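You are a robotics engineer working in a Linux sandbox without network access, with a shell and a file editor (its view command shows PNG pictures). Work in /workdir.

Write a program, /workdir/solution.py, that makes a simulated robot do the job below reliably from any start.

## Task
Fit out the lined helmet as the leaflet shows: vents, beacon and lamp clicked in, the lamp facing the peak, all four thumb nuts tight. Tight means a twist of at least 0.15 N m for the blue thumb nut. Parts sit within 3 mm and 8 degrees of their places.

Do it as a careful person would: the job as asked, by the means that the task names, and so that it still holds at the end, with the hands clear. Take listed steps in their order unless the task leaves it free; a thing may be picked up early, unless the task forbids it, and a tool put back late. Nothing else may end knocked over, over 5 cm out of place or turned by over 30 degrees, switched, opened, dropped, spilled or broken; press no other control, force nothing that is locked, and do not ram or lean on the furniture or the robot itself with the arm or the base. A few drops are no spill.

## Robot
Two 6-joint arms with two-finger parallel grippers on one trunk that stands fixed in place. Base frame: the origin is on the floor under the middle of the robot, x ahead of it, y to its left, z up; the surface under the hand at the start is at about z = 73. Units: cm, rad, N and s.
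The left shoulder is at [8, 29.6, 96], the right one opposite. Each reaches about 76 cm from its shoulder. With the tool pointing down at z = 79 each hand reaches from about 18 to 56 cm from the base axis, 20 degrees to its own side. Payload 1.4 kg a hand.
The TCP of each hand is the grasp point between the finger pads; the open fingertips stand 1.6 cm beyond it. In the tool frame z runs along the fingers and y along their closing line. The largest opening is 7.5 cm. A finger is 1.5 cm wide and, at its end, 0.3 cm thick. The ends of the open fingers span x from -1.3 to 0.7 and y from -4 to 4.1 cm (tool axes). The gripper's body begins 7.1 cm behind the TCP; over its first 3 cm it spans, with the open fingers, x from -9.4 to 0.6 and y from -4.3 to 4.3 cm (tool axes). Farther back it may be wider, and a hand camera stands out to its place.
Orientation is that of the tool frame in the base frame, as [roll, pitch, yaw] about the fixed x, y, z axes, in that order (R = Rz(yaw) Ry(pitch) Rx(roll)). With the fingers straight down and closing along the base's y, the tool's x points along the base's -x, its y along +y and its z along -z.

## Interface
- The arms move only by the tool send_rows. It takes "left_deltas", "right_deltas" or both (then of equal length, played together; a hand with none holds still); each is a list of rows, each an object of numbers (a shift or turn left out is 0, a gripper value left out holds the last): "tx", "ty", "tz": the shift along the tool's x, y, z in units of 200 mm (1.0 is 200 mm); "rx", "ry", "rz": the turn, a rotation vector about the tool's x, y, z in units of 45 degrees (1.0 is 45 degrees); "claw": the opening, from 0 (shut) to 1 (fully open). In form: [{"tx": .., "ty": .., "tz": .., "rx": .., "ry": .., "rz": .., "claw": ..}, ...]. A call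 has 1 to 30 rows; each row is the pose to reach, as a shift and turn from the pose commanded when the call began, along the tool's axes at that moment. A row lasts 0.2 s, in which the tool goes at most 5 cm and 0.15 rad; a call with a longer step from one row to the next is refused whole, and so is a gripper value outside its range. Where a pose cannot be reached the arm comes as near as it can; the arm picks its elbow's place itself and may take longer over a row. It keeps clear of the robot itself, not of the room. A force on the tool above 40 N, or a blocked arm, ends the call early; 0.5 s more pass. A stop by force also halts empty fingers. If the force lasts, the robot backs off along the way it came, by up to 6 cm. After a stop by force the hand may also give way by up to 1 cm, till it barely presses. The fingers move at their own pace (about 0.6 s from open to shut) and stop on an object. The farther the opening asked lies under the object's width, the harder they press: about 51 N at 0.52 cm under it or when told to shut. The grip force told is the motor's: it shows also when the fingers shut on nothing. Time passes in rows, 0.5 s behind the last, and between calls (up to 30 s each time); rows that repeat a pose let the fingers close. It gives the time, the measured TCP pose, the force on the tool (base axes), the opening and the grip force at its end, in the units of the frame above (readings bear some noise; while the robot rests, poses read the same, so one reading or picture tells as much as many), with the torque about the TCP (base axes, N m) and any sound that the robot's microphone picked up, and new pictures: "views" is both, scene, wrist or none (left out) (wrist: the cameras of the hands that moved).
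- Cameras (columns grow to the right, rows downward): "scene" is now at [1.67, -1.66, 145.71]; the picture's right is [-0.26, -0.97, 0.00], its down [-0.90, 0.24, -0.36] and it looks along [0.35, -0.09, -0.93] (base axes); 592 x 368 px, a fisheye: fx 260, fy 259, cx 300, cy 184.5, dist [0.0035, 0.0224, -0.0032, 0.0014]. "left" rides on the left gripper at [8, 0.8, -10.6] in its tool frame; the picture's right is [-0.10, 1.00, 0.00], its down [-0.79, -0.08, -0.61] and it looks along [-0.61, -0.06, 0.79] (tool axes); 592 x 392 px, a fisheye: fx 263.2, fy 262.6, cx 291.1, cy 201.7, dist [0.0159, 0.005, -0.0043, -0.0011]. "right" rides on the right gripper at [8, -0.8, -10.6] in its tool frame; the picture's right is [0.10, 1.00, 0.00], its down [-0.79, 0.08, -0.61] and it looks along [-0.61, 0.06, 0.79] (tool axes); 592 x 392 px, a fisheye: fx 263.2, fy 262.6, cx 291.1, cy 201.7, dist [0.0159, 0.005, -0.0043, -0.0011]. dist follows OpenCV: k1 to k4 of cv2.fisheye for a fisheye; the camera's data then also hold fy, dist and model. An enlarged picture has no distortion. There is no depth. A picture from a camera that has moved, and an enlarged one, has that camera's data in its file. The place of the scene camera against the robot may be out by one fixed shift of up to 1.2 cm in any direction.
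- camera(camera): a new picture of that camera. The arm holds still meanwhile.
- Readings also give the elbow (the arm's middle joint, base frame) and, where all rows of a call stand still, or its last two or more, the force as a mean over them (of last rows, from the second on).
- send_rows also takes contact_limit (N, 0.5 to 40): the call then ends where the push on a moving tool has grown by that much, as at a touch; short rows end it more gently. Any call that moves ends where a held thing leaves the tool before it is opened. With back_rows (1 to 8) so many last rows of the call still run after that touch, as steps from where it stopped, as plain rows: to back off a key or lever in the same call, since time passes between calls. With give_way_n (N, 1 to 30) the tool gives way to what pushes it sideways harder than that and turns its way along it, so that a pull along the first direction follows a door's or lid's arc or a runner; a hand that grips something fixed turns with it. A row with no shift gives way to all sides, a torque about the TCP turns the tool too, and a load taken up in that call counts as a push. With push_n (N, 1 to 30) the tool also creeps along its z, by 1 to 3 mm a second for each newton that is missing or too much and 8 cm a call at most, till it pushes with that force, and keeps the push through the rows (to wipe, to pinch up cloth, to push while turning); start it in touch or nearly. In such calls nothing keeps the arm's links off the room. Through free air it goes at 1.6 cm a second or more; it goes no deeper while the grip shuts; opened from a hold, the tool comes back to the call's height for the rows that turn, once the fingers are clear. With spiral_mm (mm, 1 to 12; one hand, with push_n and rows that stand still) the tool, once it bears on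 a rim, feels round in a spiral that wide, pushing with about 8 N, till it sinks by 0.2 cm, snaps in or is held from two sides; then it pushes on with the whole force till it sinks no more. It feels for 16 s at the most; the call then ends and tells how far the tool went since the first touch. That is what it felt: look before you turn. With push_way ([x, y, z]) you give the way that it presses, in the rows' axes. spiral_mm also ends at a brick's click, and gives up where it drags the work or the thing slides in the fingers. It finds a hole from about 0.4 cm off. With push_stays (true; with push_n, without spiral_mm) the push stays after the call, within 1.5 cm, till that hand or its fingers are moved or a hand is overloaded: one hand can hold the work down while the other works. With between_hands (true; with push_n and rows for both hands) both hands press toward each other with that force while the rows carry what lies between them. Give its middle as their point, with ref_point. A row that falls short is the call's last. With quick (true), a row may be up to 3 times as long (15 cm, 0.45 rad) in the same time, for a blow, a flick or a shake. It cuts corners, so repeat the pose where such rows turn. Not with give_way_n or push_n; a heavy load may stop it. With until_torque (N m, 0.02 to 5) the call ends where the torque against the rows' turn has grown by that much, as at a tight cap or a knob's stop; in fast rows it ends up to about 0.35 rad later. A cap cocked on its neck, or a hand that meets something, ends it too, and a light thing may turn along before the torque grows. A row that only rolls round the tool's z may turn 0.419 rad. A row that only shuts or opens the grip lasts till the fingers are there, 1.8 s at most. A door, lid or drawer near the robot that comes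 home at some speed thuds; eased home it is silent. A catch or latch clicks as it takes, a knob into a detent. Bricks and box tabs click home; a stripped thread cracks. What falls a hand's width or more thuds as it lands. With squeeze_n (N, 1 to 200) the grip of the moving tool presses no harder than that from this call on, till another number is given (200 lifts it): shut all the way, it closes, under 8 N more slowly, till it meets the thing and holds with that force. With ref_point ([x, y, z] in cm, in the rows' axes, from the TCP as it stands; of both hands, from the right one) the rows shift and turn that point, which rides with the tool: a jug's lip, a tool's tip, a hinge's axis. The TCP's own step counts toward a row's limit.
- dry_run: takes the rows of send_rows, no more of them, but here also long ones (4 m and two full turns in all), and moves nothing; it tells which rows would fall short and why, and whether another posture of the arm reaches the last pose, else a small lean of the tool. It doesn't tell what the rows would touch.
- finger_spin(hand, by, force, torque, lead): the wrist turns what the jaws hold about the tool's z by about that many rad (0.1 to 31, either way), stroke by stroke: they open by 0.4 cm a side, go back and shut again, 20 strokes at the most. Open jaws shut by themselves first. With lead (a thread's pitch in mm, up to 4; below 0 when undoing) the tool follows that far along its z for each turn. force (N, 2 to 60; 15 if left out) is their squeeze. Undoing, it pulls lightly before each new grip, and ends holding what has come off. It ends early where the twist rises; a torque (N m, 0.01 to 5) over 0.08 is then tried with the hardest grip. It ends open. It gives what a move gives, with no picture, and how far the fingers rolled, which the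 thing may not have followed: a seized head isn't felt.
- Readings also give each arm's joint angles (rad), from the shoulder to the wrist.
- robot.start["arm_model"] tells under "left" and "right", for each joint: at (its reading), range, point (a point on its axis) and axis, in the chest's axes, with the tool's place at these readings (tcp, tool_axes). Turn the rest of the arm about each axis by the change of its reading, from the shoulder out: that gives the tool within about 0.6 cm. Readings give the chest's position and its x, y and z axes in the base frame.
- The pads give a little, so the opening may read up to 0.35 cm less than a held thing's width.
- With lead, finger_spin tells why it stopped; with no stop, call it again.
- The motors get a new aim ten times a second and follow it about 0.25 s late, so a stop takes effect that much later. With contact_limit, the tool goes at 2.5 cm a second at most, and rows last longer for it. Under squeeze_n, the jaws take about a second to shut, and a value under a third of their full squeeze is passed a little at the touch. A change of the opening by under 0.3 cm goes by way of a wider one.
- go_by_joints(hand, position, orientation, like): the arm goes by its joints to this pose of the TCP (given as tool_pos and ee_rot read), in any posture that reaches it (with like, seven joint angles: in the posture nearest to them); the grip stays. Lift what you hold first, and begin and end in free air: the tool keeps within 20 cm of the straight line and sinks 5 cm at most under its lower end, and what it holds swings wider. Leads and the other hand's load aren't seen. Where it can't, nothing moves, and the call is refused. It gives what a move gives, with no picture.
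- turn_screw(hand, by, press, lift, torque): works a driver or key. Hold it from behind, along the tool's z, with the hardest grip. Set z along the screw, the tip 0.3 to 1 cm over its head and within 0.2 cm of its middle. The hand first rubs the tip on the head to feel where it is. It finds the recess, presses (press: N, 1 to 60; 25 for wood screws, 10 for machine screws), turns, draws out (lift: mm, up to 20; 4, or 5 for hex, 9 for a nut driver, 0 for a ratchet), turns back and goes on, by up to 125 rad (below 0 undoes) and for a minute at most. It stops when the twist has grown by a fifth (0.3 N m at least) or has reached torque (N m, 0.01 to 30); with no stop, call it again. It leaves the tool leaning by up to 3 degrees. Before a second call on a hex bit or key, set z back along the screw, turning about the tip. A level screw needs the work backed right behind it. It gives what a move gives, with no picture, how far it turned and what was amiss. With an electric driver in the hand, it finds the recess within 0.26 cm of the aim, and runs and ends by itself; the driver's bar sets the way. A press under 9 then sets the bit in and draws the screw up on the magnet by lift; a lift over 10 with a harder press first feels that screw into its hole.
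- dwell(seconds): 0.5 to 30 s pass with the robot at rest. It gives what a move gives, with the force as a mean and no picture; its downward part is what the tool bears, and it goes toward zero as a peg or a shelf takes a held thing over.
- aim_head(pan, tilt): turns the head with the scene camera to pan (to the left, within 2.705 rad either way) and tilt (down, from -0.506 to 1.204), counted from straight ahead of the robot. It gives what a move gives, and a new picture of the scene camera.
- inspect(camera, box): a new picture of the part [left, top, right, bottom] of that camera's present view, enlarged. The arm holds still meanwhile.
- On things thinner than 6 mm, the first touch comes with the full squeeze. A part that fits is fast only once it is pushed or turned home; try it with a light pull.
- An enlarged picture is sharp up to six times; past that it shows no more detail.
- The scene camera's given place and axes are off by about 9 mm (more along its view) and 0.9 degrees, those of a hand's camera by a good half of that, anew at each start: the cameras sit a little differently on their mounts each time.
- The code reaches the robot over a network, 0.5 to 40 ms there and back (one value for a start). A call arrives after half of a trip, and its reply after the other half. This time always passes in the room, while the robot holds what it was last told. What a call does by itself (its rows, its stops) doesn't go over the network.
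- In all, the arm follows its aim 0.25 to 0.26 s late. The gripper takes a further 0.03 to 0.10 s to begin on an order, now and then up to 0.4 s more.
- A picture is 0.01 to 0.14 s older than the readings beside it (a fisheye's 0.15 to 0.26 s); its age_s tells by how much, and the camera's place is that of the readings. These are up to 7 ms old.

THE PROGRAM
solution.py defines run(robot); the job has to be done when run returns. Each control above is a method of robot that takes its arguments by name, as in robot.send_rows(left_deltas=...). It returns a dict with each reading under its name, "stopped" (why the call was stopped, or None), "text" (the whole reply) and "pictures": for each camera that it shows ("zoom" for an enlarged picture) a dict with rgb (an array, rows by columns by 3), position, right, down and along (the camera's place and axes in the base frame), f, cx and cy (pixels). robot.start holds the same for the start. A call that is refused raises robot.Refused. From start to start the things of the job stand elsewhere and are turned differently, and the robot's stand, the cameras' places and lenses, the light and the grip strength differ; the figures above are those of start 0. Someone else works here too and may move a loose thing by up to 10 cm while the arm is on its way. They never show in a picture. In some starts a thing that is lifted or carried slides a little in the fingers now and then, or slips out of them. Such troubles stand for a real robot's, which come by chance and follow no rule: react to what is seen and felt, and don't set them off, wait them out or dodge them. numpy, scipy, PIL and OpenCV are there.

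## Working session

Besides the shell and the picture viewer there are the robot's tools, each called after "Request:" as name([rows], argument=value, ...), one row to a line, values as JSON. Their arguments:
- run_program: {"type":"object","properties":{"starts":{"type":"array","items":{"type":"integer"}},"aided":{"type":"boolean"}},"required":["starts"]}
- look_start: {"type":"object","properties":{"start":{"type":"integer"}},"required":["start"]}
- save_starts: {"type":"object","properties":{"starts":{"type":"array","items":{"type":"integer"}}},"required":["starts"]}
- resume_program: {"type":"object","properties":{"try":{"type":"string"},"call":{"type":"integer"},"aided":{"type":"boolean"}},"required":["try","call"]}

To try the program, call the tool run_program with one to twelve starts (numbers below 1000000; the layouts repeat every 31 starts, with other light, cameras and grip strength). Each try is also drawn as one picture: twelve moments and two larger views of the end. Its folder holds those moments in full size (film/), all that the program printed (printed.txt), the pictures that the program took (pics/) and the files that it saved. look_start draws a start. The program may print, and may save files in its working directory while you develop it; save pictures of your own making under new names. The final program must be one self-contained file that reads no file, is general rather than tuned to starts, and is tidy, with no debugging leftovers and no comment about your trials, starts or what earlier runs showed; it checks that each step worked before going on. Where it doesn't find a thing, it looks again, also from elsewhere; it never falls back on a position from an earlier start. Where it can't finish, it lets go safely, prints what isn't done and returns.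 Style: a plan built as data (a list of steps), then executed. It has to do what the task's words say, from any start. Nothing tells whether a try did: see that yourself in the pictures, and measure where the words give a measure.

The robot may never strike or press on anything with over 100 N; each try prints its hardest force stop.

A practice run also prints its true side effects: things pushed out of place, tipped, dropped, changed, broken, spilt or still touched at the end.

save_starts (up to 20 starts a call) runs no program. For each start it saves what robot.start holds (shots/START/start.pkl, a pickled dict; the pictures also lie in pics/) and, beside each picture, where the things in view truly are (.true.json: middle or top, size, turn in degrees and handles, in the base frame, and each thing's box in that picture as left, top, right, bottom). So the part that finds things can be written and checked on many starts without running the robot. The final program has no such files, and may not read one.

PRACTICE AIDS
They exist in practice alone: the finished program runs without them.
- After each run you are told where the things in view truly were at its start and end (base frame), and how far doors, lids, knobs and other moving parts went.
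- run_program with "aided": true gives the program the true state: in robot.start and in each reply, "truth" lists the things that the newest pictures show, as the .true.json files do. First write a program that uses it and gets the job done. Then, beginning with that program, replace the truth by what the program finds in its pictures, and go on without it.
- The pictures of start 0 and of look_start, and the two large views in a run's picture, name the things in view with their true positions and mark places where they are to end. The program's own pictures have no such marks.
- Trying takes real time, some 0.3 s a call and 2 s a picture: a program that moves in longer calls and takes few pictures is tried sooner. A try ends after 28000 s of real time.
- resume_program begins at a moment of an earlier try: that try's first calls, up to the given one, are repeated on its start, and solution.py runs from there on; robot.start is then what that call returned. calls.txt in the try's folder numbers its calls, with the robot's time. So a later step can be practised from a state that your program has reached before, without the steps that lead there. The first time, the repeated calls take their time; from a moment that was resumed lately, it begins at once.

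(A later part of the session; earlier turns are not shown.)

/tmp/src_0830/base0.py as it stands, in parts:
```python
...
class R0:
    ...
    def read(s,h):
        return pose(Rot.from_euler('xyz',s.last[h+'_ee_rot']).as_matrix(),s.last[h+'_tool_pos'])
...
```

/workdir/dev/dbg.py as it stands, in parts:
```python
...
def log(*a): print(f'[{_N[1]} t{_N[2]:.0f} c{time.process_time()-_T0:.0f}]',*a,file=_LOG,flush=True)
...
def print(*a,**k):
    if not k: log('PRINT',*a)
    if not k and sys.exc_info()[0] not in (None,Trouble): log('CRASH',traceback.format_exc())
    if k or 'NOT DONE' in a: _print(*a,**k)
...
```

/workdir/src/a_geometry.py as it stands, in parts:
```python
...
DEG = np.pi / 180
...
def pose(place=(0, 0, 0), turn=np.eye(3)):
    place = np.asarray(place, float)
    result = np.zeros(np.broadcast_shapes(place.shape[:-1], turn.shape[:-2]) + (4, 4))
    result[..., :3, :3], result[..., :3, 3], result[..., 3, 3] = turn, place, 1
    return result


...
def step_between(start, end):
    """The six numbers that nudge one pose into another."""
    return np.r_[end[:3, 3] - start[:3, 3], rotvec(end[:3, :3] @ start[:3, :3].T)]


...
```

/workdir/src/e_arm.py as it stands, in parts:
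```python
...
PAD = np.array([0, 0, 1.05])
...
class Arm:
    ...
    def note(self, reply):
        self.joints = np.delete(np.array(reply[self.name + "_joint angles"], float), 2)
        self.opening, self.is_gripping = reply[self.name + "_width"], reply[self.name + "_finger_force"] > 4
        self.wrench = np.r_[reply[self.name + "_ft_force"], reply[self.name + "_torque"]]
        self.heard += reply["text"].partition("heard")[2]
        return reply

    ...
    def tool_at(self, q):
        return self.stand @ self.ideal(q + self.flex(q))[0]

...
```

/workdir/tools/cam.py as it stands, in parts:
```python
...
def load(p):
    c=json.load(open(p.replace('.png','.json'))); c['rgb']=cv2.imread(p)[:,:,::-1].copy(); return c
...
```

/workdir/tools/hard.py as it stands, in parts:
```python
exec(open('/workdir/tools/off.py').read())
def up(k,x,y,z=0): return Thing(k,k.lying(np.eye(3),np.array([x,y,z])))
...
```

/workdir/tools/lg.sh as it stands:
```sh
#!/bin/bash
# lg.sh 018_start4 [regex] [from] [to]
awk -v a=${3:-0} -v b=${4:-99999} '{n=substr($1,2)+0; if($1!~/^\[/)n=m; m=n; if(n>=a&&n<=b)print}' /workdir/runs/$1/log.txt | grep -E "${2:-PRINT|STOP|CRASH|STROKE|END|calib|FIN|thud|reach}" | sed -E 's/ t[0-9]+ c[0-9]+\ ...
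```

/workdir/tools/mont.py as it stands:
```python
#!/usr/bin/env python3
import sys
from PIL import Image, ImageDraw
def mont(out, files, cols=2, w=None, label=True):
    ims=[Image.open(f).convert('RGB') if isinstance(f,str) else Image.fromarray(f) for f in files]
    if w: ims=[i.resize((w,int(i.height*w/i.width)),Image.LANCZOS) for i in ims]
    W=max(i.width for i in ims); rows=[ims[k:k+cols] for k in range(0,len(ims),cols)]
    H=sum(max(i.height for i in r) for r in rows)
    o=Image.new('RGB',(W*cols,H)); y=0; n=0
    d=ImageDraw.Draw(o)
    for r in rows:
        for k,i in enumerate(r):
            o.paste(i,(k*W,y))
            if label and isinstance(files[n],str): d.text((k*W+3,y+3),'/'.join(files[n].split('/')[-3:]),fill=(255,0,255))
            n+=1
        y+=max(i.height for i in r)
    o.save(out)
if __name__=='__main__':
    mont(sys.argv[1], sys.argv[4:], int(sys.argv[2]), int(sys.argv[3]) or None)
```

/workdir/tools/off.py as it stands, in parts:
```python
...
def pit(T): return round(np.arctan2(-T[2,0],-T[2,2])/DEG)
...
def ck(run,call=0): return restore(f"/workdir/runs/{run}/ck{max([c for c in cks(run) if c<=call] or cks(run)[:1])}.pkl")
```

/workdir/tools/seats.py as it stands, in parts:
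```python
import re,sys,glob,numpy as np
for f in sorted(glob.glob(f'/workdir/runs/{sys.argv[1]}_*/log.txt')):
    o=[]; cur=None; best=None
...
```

```bash
cd /workdir && cat > tools/press.py <<'E'
exec(open('/workdir/tools/off.py').read())
for d in sorted(glob.glob(f'/workdir/runs/{sys.argv[1]}_start*')):
    run=d.split('/')[-1]; C=pickle.load(open(d+'/calls.pkl','rb')); C={c[0]:c for c in C}
    L=[l for l in open(d+'/log.txt') if l[0]=='[']; num=lambda l:int(l[1:].split()[0])
    steps=[i for i,l in enumerate(L) if 'STEP' in l]
    for a,b in zip(steps,steps[1:]):
        if 'click' not in L[a]: continue
        off=[l for l in L[a:b] if ' offset ' in l]
        if not off: continue
        n=num(off[-1]); snap=[num(l) for l in L[a:b] if 'snap' in l]
        bench,_=ck(run,num(L[b])+1); k=0 if C[n][4][0] else 1; arm=bench.arms[k]
        T=lambda m:arm.tool_at(np.delete(C[m][2][arm.name+'_joint angles'],2))@pose(PAD)
        s=f"{run[9:]} {n} {C[n][4][k][:4]} {arm.name[0]} p{pit(T(n))} "+re.sub(' +',' ',off[-1].split('offset')[1].split('F')[0])+('SNAP%+d'%(snap[0]-n) if snap else 'NO')
        if not snap or snap[0]-n>2 or len(sys.argv)>2:
          for m in range(n+1,(snap[0] if snap else n+3)+1):
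            st=step_between(T(n),T(m)); s+=f"\n      {st[:3]} {(st[3:]/DEG).round(1)} F {np.array(C[m][2][arm.name+'_ft_force'])}"
        print(s.replace('0.','.'))
E
python3 tools/press.py 024 | paste -sd'|' | sed 's/|      /\n    /g' | fold -w 3000
```

```text
Traceback (most recent call last):
  File "/workdir/tools/press.py", line 13, in <module>
    s=f"{run[9:]} {n} {C[n][4][k][:4]} {arm.name[0]} p{pit(T(n))} "+re.sub(' +',' ',off[-1].split('offset')[1].split('F')[0])+('SNAP%+d'%(snap[0]-n) if snap else 'NO')
                                                           ~^^^
  File "/workdir/tools/press.py", line 12, in <lambda>
    T=lambda m:arm.tool_at(np.delete(C[m][2][arm.name+'_joint angles'],2))@pose(PAD)
                                     ~~~~~~~^^^^^^^^^^^^^^^^^^^^^^^^^^
KeyError: 'left_joint angles'
```

```bash
cd /workdir && sed -i 's/T(n)/T(n-1)/g' tools/press.py && python3 tools/press.py 024 | paste -sd'|' | sed 's/|      /\n    /g' | sed -E 's/ +/ /g; s/\[ /[/g; s/ \]/]/g'
```

```text
124 132 vent l p15 [-.01 -.03 -.54] SNAP+1|124 170 vent l p11 [-.01 -.01 -.59] SNAP+2|124 202 vent l p0 [.05 -.03 -.59] SNAP+1|124 234 vent l p5 [-.02 -. -.58] SNAP+1|124 267 beac l p18 [.04 .01 -.43] NO
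 [-.1 -. -.39] [-. .3 .] F [.1 -.7 1.4]
 [-.1 -. -.59] [-. .3 -.1] F [-1.8 .6 12.1]
 [-.06 -.01 -.63] [-.1 .2 -.1] F [.5 -1.2 14.8]|124 1151 lamp l p-39 [-.09 -.01 -.05] SNAP+1|126 198 vent r p25 [.01 .01 -.55] SNAP+1|126 245 vent l p30 [.04 -.02 -.56] SNAP+1|126 305 vent l p29 [.03 -.09 -.65] NO
 [-.08 .08 -.61] [.4 -. .] F [-.2 1.6 1.8]
 [.02 .22 -.71] [.7 .2 .2] F [-2.5 2.5 12.2]
 [-.11 .23 -.8] [.9 .2 .2] F [1.4 .9 17.3]|126 406 vent r p-53 [.06 .04 -.73] SNAP+1|126 443 beac l p-61 [-. .1 -.52] NO
 [-. .09 -.5] [.3 -.3 -.2] F [-3. -1.3 9.1]
 [-.03 .1 -.7] [.6 .4 .] F [1.3 -.2 14.]
 [-.01 .1 -.72] [.7 .6 .1] F [2.6 -1.6 16.]|126 1401 lamp r p25 [. -.01 -.64] NO
 [-.22 -.04 -.74] [. .4 .1] F [1.2 1.4 1.2]
 [-.24 .04 -.73] [-. .4 .3] F [-1.7 -1.6 12.5]
 [-.29 -.1 -.86] [-.2 .6 .4] F [-2.2 1. 16.8]|127 231 vent l p30 [.01 -.02 -.53] SNAP+2|127 274 vent l p25 [.05 -.02 -.58] NO
 [-.08 .05 -.7] [.1 .2 .] F [2. -1.7 1.9]
 [-.15 .03 -.81] [.4 .7 -.1] F [-3.5 2.1 12.1]
 [-.15 .14 -.75] [.5 .6 -.] F [-1. .5 15.7]|127 344 vent r p-16 [.01 .01 -.57] SNAP+1|127 435 vent r p-61 [-.02 .01 -.65] SNAP+2|127 469 beac l p16 [-.1 -.01 -.39] NO
 [-.05 -.02 -.27] [-.2 -. .1] F [.7 .4 8.8]
 [-.11 .01 -.61] [.3 . -.1] F [-1.8 1.5 11.6]
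 [-.05 .11 -.65] [.2 -.1 .] F [-.3 -.3 15.3]|129 136 vent l p26 [.01 -.01 -.52] SNAP+1|129 172 vent l p20 [.02 -.02 -.54] SNAP+1|129 206 vent l p10 [-.02 -.02 -.52] SNAP+1|129 244 vent l p5 [. -. -.54] SNAP+2|129 283 beac l p1 [-.03 -.05 -.46] SNAP+2|129 1136 lamp l p22 [-. -.02 -.02] SNAP+1|131 146 vent l p41 [. -.05 -.53] SNAP+1|131 178 vent l p25 [.02 . -.56] SNAP+1|131 210 vent l p26 [. -.04 -.61] SNAP+2|131 271 vent l p25 [-. -.04 -.56] SNAP+2|131 303 beac l p-57 [.03 .05 -.22] SNAP+2|131 1134 lamp l p24 [.03 -.05 .02] SNAP-1|133 232 vent l p36 [.07 -.04 -.61] SNAP+1|133 269 vent l p30 [.04 -.04 -.64] SNAP+1|133 303 vent l p20 [.03 -.04 -.6] SNAP+1|133 338 vent l p-44 [-.06 -.02 -.58] SNAP+2|133 560 beac l p-56 [-.06 .12 -.4] SNAP+2|133 1559 lamp r p39 [.04 -.06 .02] SNAP-1|134 150 vent r p15 [.02 .03 -.59] SNAP+1|134 185 vent l p25 [.03 -.02 -.56] SNAP+1|134 225 vent l p21 [.03 -.03 -.63] SNAP+1|134 259 vent l p15 [. -.03 -.48] SNAP+1|134 355 beac l p17 [.01 .02 -.51] SNAP+1|134 1138 lamp l p23 [-.01 -.06 .01] SNAP-1|136 153 vent r p26 [.02 -.03 -.58] SNAP+1|136 205 vent r p10 [-. .02 -.54] SNAP+1|136 242 vent l p20 [-. -.02 -.59] SNAP+1|136 276 vent r p-5 [-.02 .01 -.53] SNAP+2|136 337 beac l p-63 [. .08 -.31] NO
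 [.06 .15 -.53] [.3 -.3 .] F [-1.2 -.5 9.3]
 [-.07 .02 -.73] [.8 -.1 -.3] F [-3. -.4 12.4]
 [-. .13 -.81] [1. -.3 .] F [4.1 -1.9 15.9]|137 256 vent l p10 [-. -.02 -.55] SNAP+2|137 291 vent l p15 [-.01 -.01 -.55] SNAP+1|137 323 vent l p10 [. -. -.56] SNAP+1|137 359 vent l p-6 [.04 .01 -.54] SNAP+1|137 394 beac l p-5 [-.04 -.01 -.41] SNAP+2|137 927 lamp l p5 [.09 -.09 .05] SNAP-1|138 285 vent r p35 [.07 .03 -.58] SNAP+2|138 345 vent r p39 [.07 .03 -.6] SNAP+1|138 415 vent r p25 [.01 -.01 -.59] SNAP+2|138 482 vent r p-61 [.02 .02 -.62] SNAP+2|138 517 beac l p41 [.17 -.05 -.44] SNAP+2|138 1559 lamp r p32 [.13 -.06 -.] SNAP-1|139 185 vent r p15 [.01 . -.47] SNAP+1|139 219 vent l p15 [-. -.02 -.5] SNAP+1|139 250 vent l p9 [-.01 -.03 -.59] SNAP+1|139 280 vent l p5 [-.01 -.02 -.57] SNAP+1|139 313 beac l p0 [.02 .02 -.56] SNAP+1|139 1100 lamp l p9 [.04 -.1 -.01] SNAP-1|94 256 vent r p30 [.03 -. -.55] SNAP+1|94 289 vent l p35 [.05 -.02 -.56] SNAP+2|94 319 vent r p20 [.02 . -.59] SNAP+1|94 358 vent l p25 [.02 -.02 -.59] SNAP+1|94 412 beac l p-50 [-.04 -.02 -.69] SNAP+2|94 1358 lamp l p40 [.07 .02 -.6] SNAP+1
```

```bash
cd /workdir && python3 tools/press.py 024 all | head -60 | paste -sd'|' | sed 's/|      /  /g; s/|/\n/g' | sed -E 's/ +/ /g; s/\[ /[/g; s/ \]/]/g'; grep -h TEXT runs/024_*/log.txt | sed 's/.*TEXT//' | sort | uniq -c; W=150 tools/lg.sh 024_start126 . 296 314 | head -30
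```

```text
124 132 vent l p15 [-.01 -.03 -.54] SNAP+1 [-.08 .05 -.71] [.1 .2 .] F [-1.1 1. 9.2]
124 170 vent l p11 [-.01 -.01 -.59] SNAP+2 [-.07 -. -.61] [-.1 .1 -.] F [.5 . 1.2] [-.08 -.06 -.78] [.1 .2 -.1] F [-.1 .1 12.4]
124 202 vent l p0 [.05 -.03 -.59] SNAP+1 [-.03 -.06 -.72] [-.2 .2 .] F [-.9 .3 9.5]
124 234 vent l p5 [-.02 -. -.58] SNAP+1 [-.07 -.04 -.62] [-.3 . .] F [-.4 -.1 1.]
124 267 beac l p18 [.04 .01 -.43] NO [-.1 -. -.39] [-. .3 .] F [.1 -.7 1.4] [-.1 -. -.59] [-. .3 -.1] F [-1.8 .6 12.1] [-.06 -.01 -.63] [-.1 .2 -.1] F [.5 -1.2 14.8]
124 1151 lamp l p-39 [-.09 -.01 -.05] SNAP+1 [-.05 .13 -.34] [.6 -.1 .] F [1.5 1.9 7.4]
126 198 vent r p25 [.01 .01 -.55] SNAP+1 [-.01 -.13 -.68] [-.1 .1 -.] F [.5 .6 8.9]
126 245 vent l p30 [.04 -.02 -.56] SNAP+1 [-.07 .11 -.82] [.4 .4 .1] F [1. .5 11.2]
126 305 vent l p29 [.03 -.09 -.65] NO [-.08 .08 -.61] [.4 -. .] F [-.2 1.6 1.8] [.02 .22 -.71] [.7 .2 .2] F [-2.5 2.5 12.2] [-.11 .23 -.8] [.9 .2 .2] F [1.4 .9 17.3]
126 406 vent r p-53 [.06 .04 -.73] SNAP+1 [-.06 -.02 -.78] [-.1 .5 .1] F [-2.8 -2.6 11.2]
126 443 beac l p-61 [-. .1 -.52] NO [-. .09 -.5] [.3 -.3 -.2] F [-3. -1.3 9.1] [-.03 .1 -.7] [.6 .4 .] F [1.3 -.2 14.] [-.01 .1 -.72] [.7 .6 .1] F [2.6 -1.6 16.]
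126 1401 lamp r p25 [. -.01 -.64] NO [-.22 -.04 -.74] [. .4 .1] F [1.2 1.4 1.2] [-.24 .04 -.73] [-. .4 .3] F [-1.7 -1.6 12.5] [-.29 -.1 -.86] [-.2 .6 .4] F [-2.2 1. 16.8]
127 231 vent l p30 [.01 -.02 -.53] SNAP+2 [-.07 .06 -.49] [.2 .2 .] F [1.2 -.6 1.3] [-.19 .08 -.94] [.4 .6 -.] F [-2.1 1.2 1.4]
127 274 vent l p25 [.05 -.02 -.58] NO [-.08 .05 -.7] [.1 .2 .] F [2. -1.7 1.9] [-.15 .03 -.81] [.4 .7 -.1] F [-3.5 2.1 12.1] [-.15 .14 -.75] [.5 .6 -.] F [-1. .5 15.7]
127 344 vent r p-16 [.01 .01 -.57] SNAP+1 [-.17 .09 -.75] [.2 .1 .2] F [-.8 .3 9.7]
127 435 vent r p-61 [-.02 .01 -.65] SNAP+2 [-.11 .08 -.54] [.3 .4 .1] F [.3 -.6 9.8] [-.03 -.01 -.99] [. .4 -.] F [.6 . 12.9]
127 469 beac l p16 [-.1 -.01 -.39] NO [-.05 -.02 -.27] [-.2 -. .1] F [.7 .4 8.8] [-.11 .01 -.61] [.3 . -.1] F [-1.8 1.5 11.6] [-.05 .11 -.65] [.2 -.1 .] F [-.3 -.3 15.3]
129 136 vent l p26 [.01 -.01 -.52] SNAP+1 [-.1 .05 -.69] [.1 .2 .] F [1.3 -1.1 9.1]
129 172 vent l p20 [.02 -.02 -.54] SNAP+1 [-.07 .03 -.72] [.1 .3 .] F [.1 -.2 8.3]
129 206 vent l p10 [-.02 -.02 -.52] SNAP+1 [-.02 .03 -.6] [-.1 .1 -.] F [.7 -.5 9.6]
129 244 vent l p5 [. -. -.54] SNAP+2 [-.05 -.01 -.35] [-.1 .1 -.] F [-.1 -.4 11.6] [-.03 .07 -.69] [-.1 .1 .1] F [-.6 .7 13.1]
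129 283 beac l p1 [-.03 -.05 -.46] SNAP+2 [-.05 .06 -.37] [.2 .1 .1] F [1.5 -.5 1.5]
      1  ['heard: pop']
     63  ['heard: snap']
[296] inch [-.06 .09 0.] got [-.2 .12 -.21]
[297] helmet [.02 .02 -.09 -.26 .11 .06] sup .90 n358 o105
[297] offset [.11 .03 -1.02] F [-2.7 2.1 -.1]
[298] inch [.13 0. 0.] got [.28 -.01 .06]
[299] helmet [.11 .09 .01 -.32 .09 .1] sup .90 n358 o106
[299] offset [-.05 .12 -.97] F [1.9 -3. -.4]
[300] inch [-.03 .09 0.] got [-.11 .1 -.09]
[301] helmet [-.09 -.09 .01 -.29 .05 -.08] sup .89 n361 o107
[301] offset [-.03 -.07 -.88] F [1.1 0. 1.]
[302] inch [-.05 .05 -.45] got [-.02 .04 -.1]
[303] helmet [.04 .03 -0. -.27 .04 .05] sup .89 n354 o108
[303] offset [.03 -.09 -.79] F [1.3 -.7 1.2]
[305] helmet [-.05 -.03 -.09 -.2 .08 -.02] sup .89 n350 o109
[305] offset [.03 -.09 -.65] F [-3.5 2.6 1.8]
[311] grip [2.9] {} 2.83
[312] grip [4.4] {} 4.45
[314] PRINT click in the near front vent: _() missing 1 required positional argument: 'spread'
[314] CRASH Traceback (most recent call last):
 File "solution.py", line 2144, in carry_out
 step.skill(bench, *step.details)
 ~~~~~~~~~~^^^^^^^^^^^^^^^^^^^^^^
 File "solution.py", line 2071, in fit_part
 put(bench, arm, transfer.target, seat)
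 ~~~^^^^^^^^^^^^^^^^^^^^^^^^^^^^^^^^^^^
 File "solution.py", line 1935, in plug_in
 return leave_fitted(bench, arm, shifted(seat.frame, .4 * Z), .55)
 File "solution.py", line 1899, in leave_fitted
 seen, helmet = measure(bench, arm, thing)
 ~~~~~~~^^^^^^^^^^^^^^^^^^^
 File "solution.py", line 2189, in <lambda>
```

```bash
cd /workdir && cat src/c_things.py; grep -l pop runs/024_*/log.txt
```

```text
# ---------------------------------------------------------------------------- the kit and the bench

@dataclass
class Grip:
    """Two opposite sides by which a part can be held.

    The fingertips stay within the band, a span of heights in the part. A grip that does not fit
    only serves to turn the part over or to fetch it out of a tight spot.
    """
    centre: tuple
    closing: np.ndarray
    width: float
    band: tuple = (-9, 9)
    fits: bool = True
    cost: float = 0


class Kind:
    """A sort of part. Its own origin lies in the face that comes to rest on the helmet.

    Spins are the turns about z that leave it the same, rests the ways in which it lies on a
    table, the first of them upright, and leans other ways in which it may be propped up.
    The vivid shape leaves out the dark pieces, which are lost against the helmet.
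    """

    def __init__(self, name, colour, weight, shape, grips, spins, rests, leans=()):
        self.name, self.colour, self.weight, self.shape, self.grips = name, colour, weight, shape, grips
        self.spins, self.rests, self.is_round = about(Z, spins), np.array(rests), len(spins) > 2
        self.points = np.concatenate([solid.points for solid in shape])
        self.hull, self.samples = Solid(None, self.points), self.points[::7]
        self.vivid = [Solid(None, solid.points) if solid.colour == "dark" and not solid.is_mark else solid
                      for solid in shape]
        self.middle = (self.points.min(0) + self.points.max(0)) / 2
        self.radius = norm(self.points - self.middle, axis=1).max()
        faces = shape[0].faces
        self.partings = np.array([faces[(solid.points @ faces[:, :3].T + faces[:, 3]).min(0).argmax()]
                                  for solid in shape])
        self.resting = [turn for rest in rests for turn in self.headings(rest)]
        self.leaning = [self.headings(lean) for lean in [rests[0], *leans]]

    def headings(self, rest, step=15):
        """A way of lying, turned every way on the table."""
        if self.is_round and abs(rest[2, 2]) > 0.999:
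            return rest[None]
        return about(Z, range(0, 360, step)) @ rest

    def like(self, turn, other):
        """Of all turns that look the same as one, the nearest to another."""
        if self.is_round:
            return tipped(other[:, 2], turn[:, 2]) @ other
        return max(turn @ self.spins, key=lambda spun: np.trace(spun.T @ other))

    def difference(self, turn, other):
        return norm(rotvec(self.like(turn, other) @ other.T))

    def topple(self, turn):
        """The least turn that brings the part to rest on a flat surface."""
        ups = self.rests[:, 2]
        if self.is_round:
            ups = np.c_[np.outer(norm(ups[:, :2], axis=1), unit(turn[2, :2])), ups[:, 2]]
        return tipped(turn @ ups[(ups @ turn[2]).argmax()], Z)

    def lying(self, turn, under):
        """The pose of the part on a surface, with its middle over a point of that surface."""
        return pose(under - np.r_[(turn @ self.middle)[:2], (self.points @ turn[2]).min()], turn)


@dataclass(eq=False)
class Thing:
    """A part at a pose. The pose is exact if the scene camera gave it, for that knows no errors of the arms.

    A part on the helmet is fast once it has snapped in or is screwed tight.
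    """
    kind: Kind
    frame: np.ndarray
    is_exact: bool = False
    is_fast: bool = False

    @property
    def middle(self):
        return carry(self.frame, self.kind.middle)

    @property
    def shape(self):
        return moved(self.kind.shape, self.frame)

    @property
    def hull(self):
        return self.kind.hull.moved(self.frame)

    def touches(self, point):
        return clearances([self.hull], point[None], 0)[0] < 0.6


def peak_shape():
    def plate(points):
        return Solid("white", np.r_[points, points - 0.01 * Z])

    shape = []
    for y in (3.8, -3.8):
        shape += [lathe(None, (1.1, 0), (1.1, 1.2), at=(0, y, 0)), *discs((0, y, 1.2), ("white", 1.1), ("dark", 0.28))]
    s = np.linspace(-1, 1, 11)
    front = np.c_[8.5 - 2.05 * s ** 2 - 1.85 * s ** 4, 5.9 * s, np.full(11, 0.29)]
    shape.append(plate(np.r_[front, [(1.1, 4.8, 1.2), (1.1, -4.8, 1.2)]]))
    wing = np.array([(-0.08, 7.23, 0.35), (0.75, 6, 0.85), (4.6, 5.9, 0.29), (3.4, 4.9, 0.7), (1.1, 4.8, 1.2)])
    shape += [plate(points * (1, side, 1)) for side in (1, -1) for points in (wing[:4], wing[1:])]
    return shape + [cushion("white", (2.25, 0.66, 1.1), 0.15, (3.6, 0, 1.85))]


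def askew(height, *widths):
    """Grips across a round part that are more and more aslant to its axis."""
    return [Grip((0, 0, height), about(X, 11 * k) @ Y, width, fits=False, cost=1.5 * k) for k, width in enumerate(widths, 1)]


ROUND = range(0, 360, 15)
VENT = Kind(
    "vent", "orange", 0.1,
    [lathe("orange", (1.3, 0), (1.3, 0.95), (1.14, 1.1)), lathe("orange", (0.8, 0), (0.8, -0.68), (0.66, -0.8)),
     *glossy(discs((0, 0, 1.1), (None, 1.15), ("dark", 0.98), ("orange", 0.75), ("dark", 0.53), ("orange", 0.3)))],
    [Grip((0, 0, 0.5), Y, 2.6, band=(0.3, 0.8)), Grip((0, 0, 0.15), Z, 1.9, fits=False),
     Grip((0, 0, 0.7), Y, 2.6, band=(0.55, 0.5), fits=False, cost=1), *askew(0.6, 2.7)],
    ROUND, about(Y, [0, 54, 90, 180]), about(Y, [22, 120, 152]))
BEACON = Kind(
    "beacon", "red", 0.15,
    [lathe("dark", (1.4, 0), (1.4, 1.11)), lathe("dark", (0.6, 0), (0.6, -0.68), (0.48, -0.8)),
     lathe("red", (1.3, 1.11), (1.24, 1.9), (0.96, 2.35), (0.72, 2.52), (0, 2.61))],
    [Grip((0, 0, 0.6), Y, 2.8, band=(0.2, 1.3)), *askew(0.7, 2.9, 3)],
    ROUND, about(Y, [0, 42, 90]), about(Y, [20, 68, 104, 130, 158, 180]))
NUT = Kind(
    "thumb nut", "blue", 0.1,
    [lathe("blue", (1.07, 0.4), (1.07, 1.42)), lathe("blue", (0.74, 0), (0.74, 0.4)),
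     lathe("bright blue", (1.04, 1.49), (1.04, 1.5)), *discs((0, 0, 1.5), ("dark", 0.28)),
     *discs((0, 0, 0), ("dark", 0.36), way=-1)],
    [Grip((0, 0, 0.9), Y, 2.2, band=(0.35, 1.2)), Grip((0, 0, 0.75), Z, 1.5, fits=False),
     Grip((0, 0, 1.1), Y, 2.2, band=(0.8, 0.8), fits=False, cost=1), *askew(1.15, 2.3)],
    ROUND, about(Y, [0, 90, 48, 180]), about(Y, [22, 120, 152]))
LAMP = Kind(
    "lamp", "yellow", 0.4,
    [cushion("yellow", (1.58, 1.7, 1.5), 0.37, (-0.15, 0, 1.5)),
     box((-0.98, 0.98), (-0.58, 0.58), (-0.79, 0), colour="dark"),
     *moved([lathe("dark", (1.29, 1.43), (1.29, 2.13)), *discs((0, 0, 2.13), ("white", 1.08))],
            pose((0, 0, 1.56), about(Y, 90)))],
    [Grip((0, 0, 1.4), Y, 3.4), Grip((0.2, 0, 1.55), X, 3.85), Grip((0, 0, 1.1), Z, 3.8, fits=False)],
    [0], [*about(Y, [0, 90, 180, -90]), *about(X, [90, -90])], [*about(Y, [45, -50]), *about(X, [40, -40])])
RAKE_GRIP = Grip((-4, 0, 0.45), Y, 3.2, band=(0.22, 0.68), fits=False, cost=2)
RAIL = Kind(
    "rail", "white", 0.55,
    [slab(None, 5.6, 1.6, 0, 0.88, 0.6), slab("white", 5.58, 1.59, 0.88, 0.89, 0.6),
     box((-1.02, 1.02), (-0.7, 0.7), (0.89, 0.893), colour="dark")],
    [*(Grip((x, 0, 0.45), Y, 3.2, band=(0.22, 0.68)) for x in (0, 2)), RAKE_GRIP],
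    [0, 180], [np.eye(3)], about(Y, [12]))
RAIL.samples = np.array(list(product(np.linspace(-5.5, 5.5, 19), (-1.6, 1.6), (0, 0.88))))
PEAK = Kind(
    "peak", "white", 0.4, peak_shape(),
    [Grip((3.2, 0, 2), Y, 1.45, band=(1.45, 9)), Grip((3.75, 0, 2), X, 4.9, band=(1.5, 9), cost=2.5)],
    [0], [np.eye(3)])
KIT = {VENT: 4, BEACON: 1, NUT: 4, LAMP: 1, PEAK: 1, RAIL: 1}

SOCKET_HEIGHT = 14.2
CROWN = np.array([0, 0, SOCKET_HEIGHT])
SOCKETS = [(x, y, 1.0) for x in (5.2, -5.2) for y in (-2.8, 3.2)] + [(0, 9.4, 0.8)]
STUDS = [(0, 4.2, 14.8, 16.6), (0, -4.2, 14.8, 16.6), (3.8, -9, 13, 15.1), (-3.8, -9, 13, 15.1)]


def helmet_shape():
    dome = [circle(24) * (11.1, 13.85, 0) * np.cos(up) ** 0.9 + Z * (1.2 + 12.9 * np.sin(up) ** 0.9)
            for up in np.linspace(0, 1.5, 8)]
    shape = [Solid(None, np.concatenate(dome)), lathe(None, (1.7, 8), (1.7, SOCKET_HEIGHT), at=(0, 9.4, 0))]
    shape += [slab(None, 1.7, 4.7, 9, SOCKET_HEIGHT, 1.69, at=(x, 0.2, 0)) for x in (5.2, -5.2)]
    for x, y, ring in SOCKETS:
        shape += discs((x, y, SOCKET_HEIGHT), ("white", ring + 0.085), ("dark", ring - 0.085))
    for x, y, foot, tip in STUDS:
        shape += [lathe(None, (1.1, 7), (1.1, foot), at=(x, y, 0)), lathe(None, (0.27, foot), (0.27, tip), at=(x, y, 0))]
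    return shape


HELMET = helmet_shape()
BOARD_X, BOARD_Y, BOARD_TOP = (-17.5, 12.5), (-40, 36), 1.2
TABLE_X, TABLE_Y = (-22.5, 57.5), (-62, 58)
SURFACES = [box(TABLE_X, TABLE_Y, (-10, 0)), box(BOARD_X, BOARD_Y, (-5, BOARD_TOP)),
            box((-1.9, 9.2), (22.2, 33.2), (-5, 2.8)), box((-10.3, -5.3), (22.2, 33.2), (-5, 2.8))]
FLOORS = [*SURFACES, box((-7.5, 7.5), (-15, 11.5), (13, SOCKET_HEIGHT))]
PEGS = [lathe(None, (0.9, 0), (0.9, 3.2), at=(x, y, 0)) for x in (8.9, -8.9) for y in (9.3, -9.3)]
WALLS = [box((-90, 90), (TABLE_Y[1], 90), (-10, 150)), box((TABLE_X[1], 90), (-150, 90), (-10, 150)),
         box((5, 90), (-150, TABLE_Y[0] - 3), (-10, 15))]
LEAFLET_FACE = np.array([(-9.65, 21, 0), (-9.65, -21, 0), (0, -21, 26.5), (0, 21, 26.5)])
LEAFLET = Solid(None, np.r_[LEAFLET_FACE, LEAFLET_FACE * (-1, 1, 1)])


runs/024_start133/log.txt
```

```bash
cd /workdir && cat src/g_plan.py
```

```text
# ---------------------------------------------------------------------------- choosing grasps

TIP_CORNERS = np.array([(x, 0, FINGER[0][0]) for x in FINGER[0][1:3]])
SNUG, AMPLE = 0.6, 1.8
REGRASP_COST = 3
SEAT_LEANS = np.array([0, 2, 5, 8])
STROKE_STEP = 7.5
RUN_UP = 0.5


@dataclass(eq=False)
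class Seat:
    """A part's place on the helmet, and how far the part goes down from where it first can touch."""
    frame: np.ndarray
    depth: float


@dataclass
class Transfer:
    """One pick and place: the tool's pose in the part, and the part's pose on the bench or at last on its seat."""
    thing: Thing
    arm: Arm
    grasp: np.ndarray
    width: float
    target: np.ndarray
    is_last: bool
    cost: float


@dataclass
class Shove:
    """One push along the bench: where the tool starts, and which way and how far the part goes."""
    arm: Arm
    tool: np.ndarray
    way: np.ndarray
    length: float
    cost: float


@cache
def grasps(kind):
    """The tool's poses in a part, by grasp and spin, with the grips that they use."""
    found = {}
    for number, grip in enumerate(kind.grips):
        ahead = np.cross(grip.closing, Y if grip.closing is X else X)
        for side, pitch in product((1, -1), range(0, 360, 5)):
            closing = side * grip.closing
            turn = np.c_[np.cross(closing, ahead), closing, ahead] @ about(Y, pitch)
            place, tips = np.array(grip.centre, float), (TIP_CORNERS - PAD) @ turn[2]
            if turn[2, 2] < -0.3:
                place[2] = max(place[2], grip.band[0] - tips.min())
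            elif turn[2, 2] > 0.3:
                place[2] = min(place[2], grip.band[1] - tips.max())
            tool = pose(place, turn) @ pose(-PAD)
            points, radii = hand_balls(grip.width + SNUG)
            if clearances(kind.shape, carry(tool, points), radii, 1).min() > 0.1:
                found.setdefault((number, *(turn[2] if kind.is_round else turn).round(3).ravel()), (tool, grip))
    tools, grips = zip(*found.values())
    return pose(turn=kind.spins) @ np.array(tools)[:, None], grips


def way_back(tool):
    """The way by which the hand comes to the bench and leaves it."""
    return unit(Z - tool[..., :3, 2])


def awkwardness(arm, tools, widths, retreat, obstacles=None):
    """How near poses of the tool come to the arm's limits and to obstacles; infinite where it fails."""
    q, slack = arm.solve(np.array([tools, shifted(tools, retreat)]))
    slack = slack.min(0)
    cost = np.where(slack > 0.06, 2 * ramp(slack, 0.35, 0.06) ** 2 + 0.5 * angle(tools[:, :3, 2], -Z) ** 2, np.inf)
    if obstacles is not None:
        for angles, spare, least in ((q[0], SNUG, 0.1), (q.mean(0), SNUG, 0.1), (q[1], SNUG, 0.1), (q[0], AMPLE, -9)):
            open_ = np.flatnonzero(np.isfinite(cost))
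            room = arm.room(angles[open_], widths[open_] + spare, obstacles, 0.5, caution=3) if len(open_) else 0
            cost[open_] += np.where(room > least, 0.7 * ramp(room, 0.5, max(least, -0.2)), np.inf)
    return cost


def sockets_in_view(arm, tools, widths):
    """How many of the helmet's sockets the hand's camera sees past the fingers."""
    eye = arm.mount[:3, 3]
    sights = carry(inv(tools), [(x, y, SOCKET_HEIGHT) for x, y, _ in SOCKETS]) - eye
    _, y, z = np.moveaxis(eye + sights * (0.6 - eye[0]) / np.minimum(sights[..., :1], -0.1), -1, 0)
    return ((z > 3) | (z > -5) & (np.abs(y) > widths[:, None] / 2 + 1.5 - 0.45 * z)).sum(1)


def grasp_costs(arm, kind, frames, obstacles=None, seat=None):
    """The cost of each grasp and spin of a part, at poses that differ only in place and heading."""
    tools, grips = grasps(kind)
    widths = np.array([grip.width for grip in grips])
    down = tools[..., :3, :3].swapaxes(-1, -2) @ -frames[0, 2, :3]
    usable = (down[..., 2] > 0.5) & (np.abs(down[..., 1]) < (0.7 if obstacles else 0.4))
    grasp, spin = np.nonzero(usable & np.array([[grip.fits or seat is None] for grip in grips]))
    placed = (frames[:, None] @ tools[grasp, spin]).reshape(-1, 4, 4)
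    retreat = 4 * way_back(placed) if seat is None else (seat.depth + 1.2) * Z
    cost = awkwardness(arm, placed, np.tile(widths[grasp], len(frames)), retreat, obstacles)
    cost += 4 * placed[:, 2, 1] ** 2 + np.tile(np.array([grip.cost for grip in grips])[grasp], len(frames))
    if seat is not None:
        rise = np.arcsin(unit(carry(placed, arm.mount[:3, 3]) - frames[0, :3, 3])[:, 2])
        cost += 10 * ramp(rise, 40 * DEG, 10 * DEG) ** 2 + np.where(rise > 10 * DEG, 0, np.inf)
        cost += 1.5 * kind.is_round * ramp(rise, 60 * DEG, 80 * DEG)
        cost += 6 * ramp(sockets_in_view(arm, placed, widths[grasp]), 4, 0) ** 3
    costs = np.full((len(frames), *usable.shape), np.inf)
    costs[:, grasp, spin] = cost.reshape(len(frames), -1)
    return costs


def free_places(bench, thing):
    """Points of the bench, well away from its edges, where a part may be set down to be taken anew."""
    points = np.array(list(product(np.arange(-15, 13, 2.5), np.arange(-52.5, 50, 2.5), [0.0])))
    points[:, 2] = floor_under(points)
    size = min(thing.kind.radius, 3)
    floors = floor_under(points[:, None] + (size + 0.9) * circle(8))
    points = points[(floors == points[:, 2:]).all(1) & (points[:, 2] <= BOARD_TOP)]
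    room = clearances(neighbours(bench, thing), points + 0.7 * Z, size, thing.kind.radius + 1)
    places = []
    for number in np.argsort(norm(points, axis=1) / 100 - room - points[:, 2]):
        if room[number] > 1.2 and all(norm(points[number] - place) > 8 for place in places):
            places.append(points[number])
    return places[:20]


def neighbours(bench, thing):
    return bench.others(thing) + PEGS + SURFACES[2:] + HELMET[:1] + [bench.leaflet]


def lies_free(bench, thing, frame):
    """Whether a part at a pose would lie on one level and clear of everything else."""
    points = carry(frame, thing.kind.hull.points)
    return np.ptp(floor_under(points)) == 0 and clearances(neighbours(bench, thing), points, 0).min() > 1


def grasp_table(bench, thing, frames, seat=None):
    """The costs of holding a part at some poses, clear of obstacles: by pose, by arm and grasp, and by spin."""
    return np.hstack([grasp_costs(arm.holding(None), thing.kind, frames, bench.obstacles(arm, thing, parked=True), seat)
                      for arm in bench.arms])


def plan_chain(bench, thing, ends, targets=None):
    """The first transfer of the cheapest chain to a good hold on a part; its cost is infinite if there is none.

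    The ends tell by arm and grasp what it costs to end with that hold, the targets where the tool then goes.
    """
    kind, (tools, grips) = thing.kind, grasps(thing.kind)
    by_spin = grasp_table(bench, thing, thing.frame[None])[0]
    take, places = by_spin.min(1), free_places(bench, thing)

    def transfer(column, target, is_last, cost):
        arm, grasp = divmod(column, len(grips))
        tool = tools[grasp, by_spin[column].argmin()]
        return Transfer(thing, bench.arms[arm], tool, grips[grasp].width, target @ inv(tool), is_last, cost)

    column = (take + ends).argmin()
    best = transfer(column, np.eye(4) if targets is None else targets[column], True, (take + ends).min())
    if places and best.cost > take.min() + REGRASP_COST + ends.min():
        groups = [np.array([kind.lying(turn, place) for turn in kind.headings(rest, 30) for place in places])
                  for rest in kind.rests]
        frames, spins = np.concatenate(groups), {}
        table = np.block([[grasp_costs(arm, kind, group).min(2) for arm in bench.arms] for group in groups]) + 0.6
        if kind.radius > 3:
            table[[not lies_free(bench, thing, frame) for frame in frames]] = np.inf
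        for _ in range(120):
            onward = ends
            for _ in range(3):
                by_way_of = table + REGRASP_COST + (table + onward).min(1, keepdims=True)
                onward = np.minimum(onward, by_way_of.min(0))
            number, column = np.unravel_index((take + by_way_of).argmin(), table.shape)
            cost = take[column] + by_way_of[number, column]
            if cost >= best.cost:
                break
            if number in spins:
                return transfer(column, frames[number] @ tools[column % len(grips), spins[number][column]], False, cost)
            checked = grasp_table(bench, thing, frames[[number]])[0]
            table[number], spins[number] = checked.min(1), checked.argmin(1)
    return best


def plan_seating(bench, thing, seat):
    """The first transfer toward a seat. If that is hard to reach, the part may lean some degrees toward the robot."""
    frames = nudged(seat.frame, np.outer(SEAT_LEANS, np.r_[0, 0, 0, -DEG * Y]))
    costs = np.hstack([grasp_table(bench, thing, bench.helmet @ frame[None], seat)[0] + lean
                       for frame, lean in zip(frames, SEAT_LEANS)])
    tools = np.hstack([frame @ np.tile(grasps(thing.kind)[0], (2, 1, 1, 1)) for frame in frames])
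    return plan_chain(bench, thing, costs.min(1), tools[np.arange(len(costs)), costs.argmin(1)])


def choose_transfer(bench, kind, plan):
    """The transfer of the handiest part of a kind. Those behind the helmet go first, before more is in their way."""
    things = bench.lying_about(kind)
    behind = [thing for thing in things if thing.middle[0] > 0 and abs(thing.middle[1]) < 22]
    return min(map(plan, behind or things), key=lambda transfer: transfer.cost)


def plan_hold(bench, thing, seat):
    """The best hold on a part that stands in its seat, a little higher than to pick it up."""
    (tools, grips), costs = grasps(thing.kind), grasp_table(bench, thing, bench.helmet @ seat.frame[None], seat)
    arm, grasp, spin = np.unravel_index(costs.argmin(), (2, *tools.shape[:2]))
    if np.isinf(costs.min()):
        raise Trouble(f"no hand can press the {thing.kind.name}")
    return bench.arms[arm], shifted(tools[grasp, spin], 0.2 * Z), grips[grasp].width


def plan_stroke(bench, nut, seat):
    """The arm that best turns a nut on its stud, and the tool's poses in the nut through one clockwise stroke."""
    tools, choices = grasps(NUT)[0], []
    costs = grasp_table(bench, nut, bench.helmet @ seat.frame[None], seat)[0]
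    for count in range(2, 10):
        windows = np.arange(len(ROUND))[:, None] - np.arange(count)
        total = costs[:, windows].mean(2) + 0.3 * costs[:, windows].max(2) + 8 / (count - 1)
        choices.append((total.min(), count, *np.unravel_index(total.argmin(), (2, *tools.shape[:2]))))
    cost, count, arm, grasp, first = min(choices)
    if np.isinf(cost):
        raise Trouble("no hand can turn the thumb nut")
    return bench.arms[arm], pose(turn=about(Z, np.arange(2 * count - 1) * -STROKE_STEP)) @ tools[grasp, first]


# ---------------------------------------------------------------------------- choosing shoves

def take_costs(bench, thing, shifts=np.zeros((1, 3))):
    """How hard a part would be to take if it were shifted by so much."""
    return grasp_table(bench, thing, shifted(thing.frame, shifts)).min((1, 2))


def free_run(bench, thing, way):
    """How far a part can slide one way before it meets something or an edge."""
    points, lengths = carry(thing.frame, thing.kind.hull.points[::3]), np.arange(0, 22, 0.25)
    floor = floor_under(thing.middle)
    around = neighbours(bench, thing) + WALLS + [solid for solid in SURFACES if solid.bounds[1][2] > floor]
    room = clearances(around, points + lengths[:, None, None] * way, 0, 1).min(1)
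    free = (room > min(room[0], 0) - 0.05) & (floor_under(thing.middle + np.outer(lengths + 0.7, way)) == floor)
    return lengths[np.minimum.accumulate(free)].max(initial=0)


def ways_out(bench, thing):
    """Shifts that would make a part clearly easier to take even if it strays a little, each with its cost."""
    ways = circle(12)
    runs = [free_run(bench, thing, way) for way in ways]
    shifts = np.array([np.zeros(3)] + [way * min(run, length) for way, run in zip(ways, runs)
                                       for length in (1, 2, 3.2, 4.8, 7, 10, 14, 20) if run > 0.75 * length])
    toil = norm(shifts, axis=1) / 8
    costs = take_costs(bench, thing, shifts) + toil
    found = {}
    for number in np.argsort(costs)[:20]:
        if costs[number] < costs[0] - 1:
            way = tuple(unit(shifts[number]).round(2))
            cost = np.minimum(take_costs(bench, thing, shifts[number] + 0.35 * circle(3)), 7).mean() + toil[number]
            found[way] = min(found.get(way, (np.inf,)), (cost, number))
    return [(cost, shifts[number]) for cost, number in sorted(found.values())[:5] if cost < costs[0] - 1]


def touching(thing, way, probe, height, turns):
    """Poses of the tool at which some of its points touch a part from behind, and how poorly each would push."""
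    axes, under = np.c_[way, np.cross(Z, way), Z], np.r_[thing.middle[:2], floor_under(thing.middle)]
    part = (carry(thing.frame, thing.kind.points) - under) @ axes
    ahead, aside, up = np.moveaxis(probe @ (np.swapaxes(turns, 1, 2) @ axes), -1, 0)
    lift = height - up.min(1)
    low, lowest = (up + lift[:, None] < max(level, height + 0.4) for level in (part[:, 2].max(), 0))
    front, foot = (np.where(some, ahead, -np.inf).max(1) for some in (low, lowest))
    face = low & (ahead > front[:, None] - 0.25)
    left, right = np.where(face, aside, -np.inf).max(1), np.where(face, aside, np.inf).min(1)
    places = under + np.c_[part[:, 0].min() - front, -(left + right) / 2, lift] @ axes.T
    return pose(places, turns), 2 * ramp(left - right, 3, 0.3) ** 2 + 3 * ramp(front - foot, 0.2, 1.2)


def way_up(tool, way):
    """The way by which the hand leaves the bench without catching a part that it has pushed."""
    back = way_back(tool)
    return 3 * unit(back - np.multiply.outer(np.maximum(back @ way, 0), way))


def best_shove(bench, arm, load, thing, shift):
    """Searches the turns of the tool for the best one to shove a part with; the cost is infinite if none does."""
    random, way, obstacles = np.random.default_rng(3), unit(shift), bench.obstacles(arm, but=thing, parked=True)
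    opening, height = (RAKE_GRIP.width, 0.6) if load else (0, 0.4)
    finger = np.linspace(FINGER_POINTS[:24], FINGER_POINTS[6:30], 3, endpoint=False).reshape(-1, 3) + Y * opening / 2
    probe = np.concatenate([finger, finger * (1, -1, 1), *([carry(load.frame, load.kind.samples)] if load else [])])
    turns = Rotation.random(6000, random_state=random).as_matrix()
    turns = turns[turns[:, 2, 2] < -0.2]
    for spread in (0.12, 0.06, 0.03, 0.015, 0):
        tools, costs = touching(thing, way, probe, height, turns)
        tools = shifted(tools, np.array([-RUN_UP * way, shift])[:, None])
        q, slack = arm.solve(np.r_[tools, shifted(tools, way_up(tools, way))])
        slack, room = slack.min(0), np.full(len(turns), -9.0)
        some = np.argsort(-np.minimum(slack, 0.1), kind="stable")[:500]
        room[some] = arm.holding(load).room(q[:, some], opening, obstacles, height, caution=3).min(0)
        fault = np.maximum(0.06 - slack, 0) * 5 + np.maximum(0.1 - room, 0)
        costs += ramp(slack, 0.3, 0.06) + 1.5 * ramp(room, height, 0.1) + 50 * fault + 9 * (fault > 0)
        best = np.argsort(costs)[:15]
        turns = np.r_[turns[best], rot(random.normal(0, spread, (150, 3))) @ turns[np.tile(best, 10)]]
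    return Shove(arm, tools[0, best[0]], way, norm(shift), np.inf if fault[best[0]] else costs[best[0]])


def plan_shove(bench, thing, aims, hands):
    """The best first shove on one of the ways out, by one of some pairs of an arm and its load."""
    best = Shove(None, None, None, 0, np.inf)
    for (cost, shift), (arm, load), share in product(aims, hands, (1, 0.3)):
        handicap = cost - aims[0][0] + 2 * (share < 1)
        if handicap < best.cost:
            shove = best_shove(bench, arm, load, thing, unit(shift) * min(norm(shift), share * (5 if load else 3)))
            shove.cost += handicap
            best = min(best, shove, key=lambda shove: shove.cost)
    return best


def rake_costs(bench, thing, aims):
    """By arm and grasp, how poorly the rail would shove a part if it stuck out ahead of the fingers."""
    tools, grips = grasps(RAIL)
    costs = np.full((2, len(grips)), np.inf)
    for (side, arm), pitch in product(enumerate(bench.arms), (35, 45)):
        chosen = np.isclose(tools[:, 0, 0, 2], np.sin(pitch * DEG)) & (tools[:, 0, 2, 2] < 0) & (tools[:, 0, 0, 0] < 0)
        for grasp in np.flatnonzero(chosen & [grip is RAKE_GRIP for grip in grips]):
            costs[side, grasp] = plan_shove(bench, thing, aims, [(arm, Thing(RAIL, inv(tools[grasp, 0])))]).cost
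    return costs.ravel()
```

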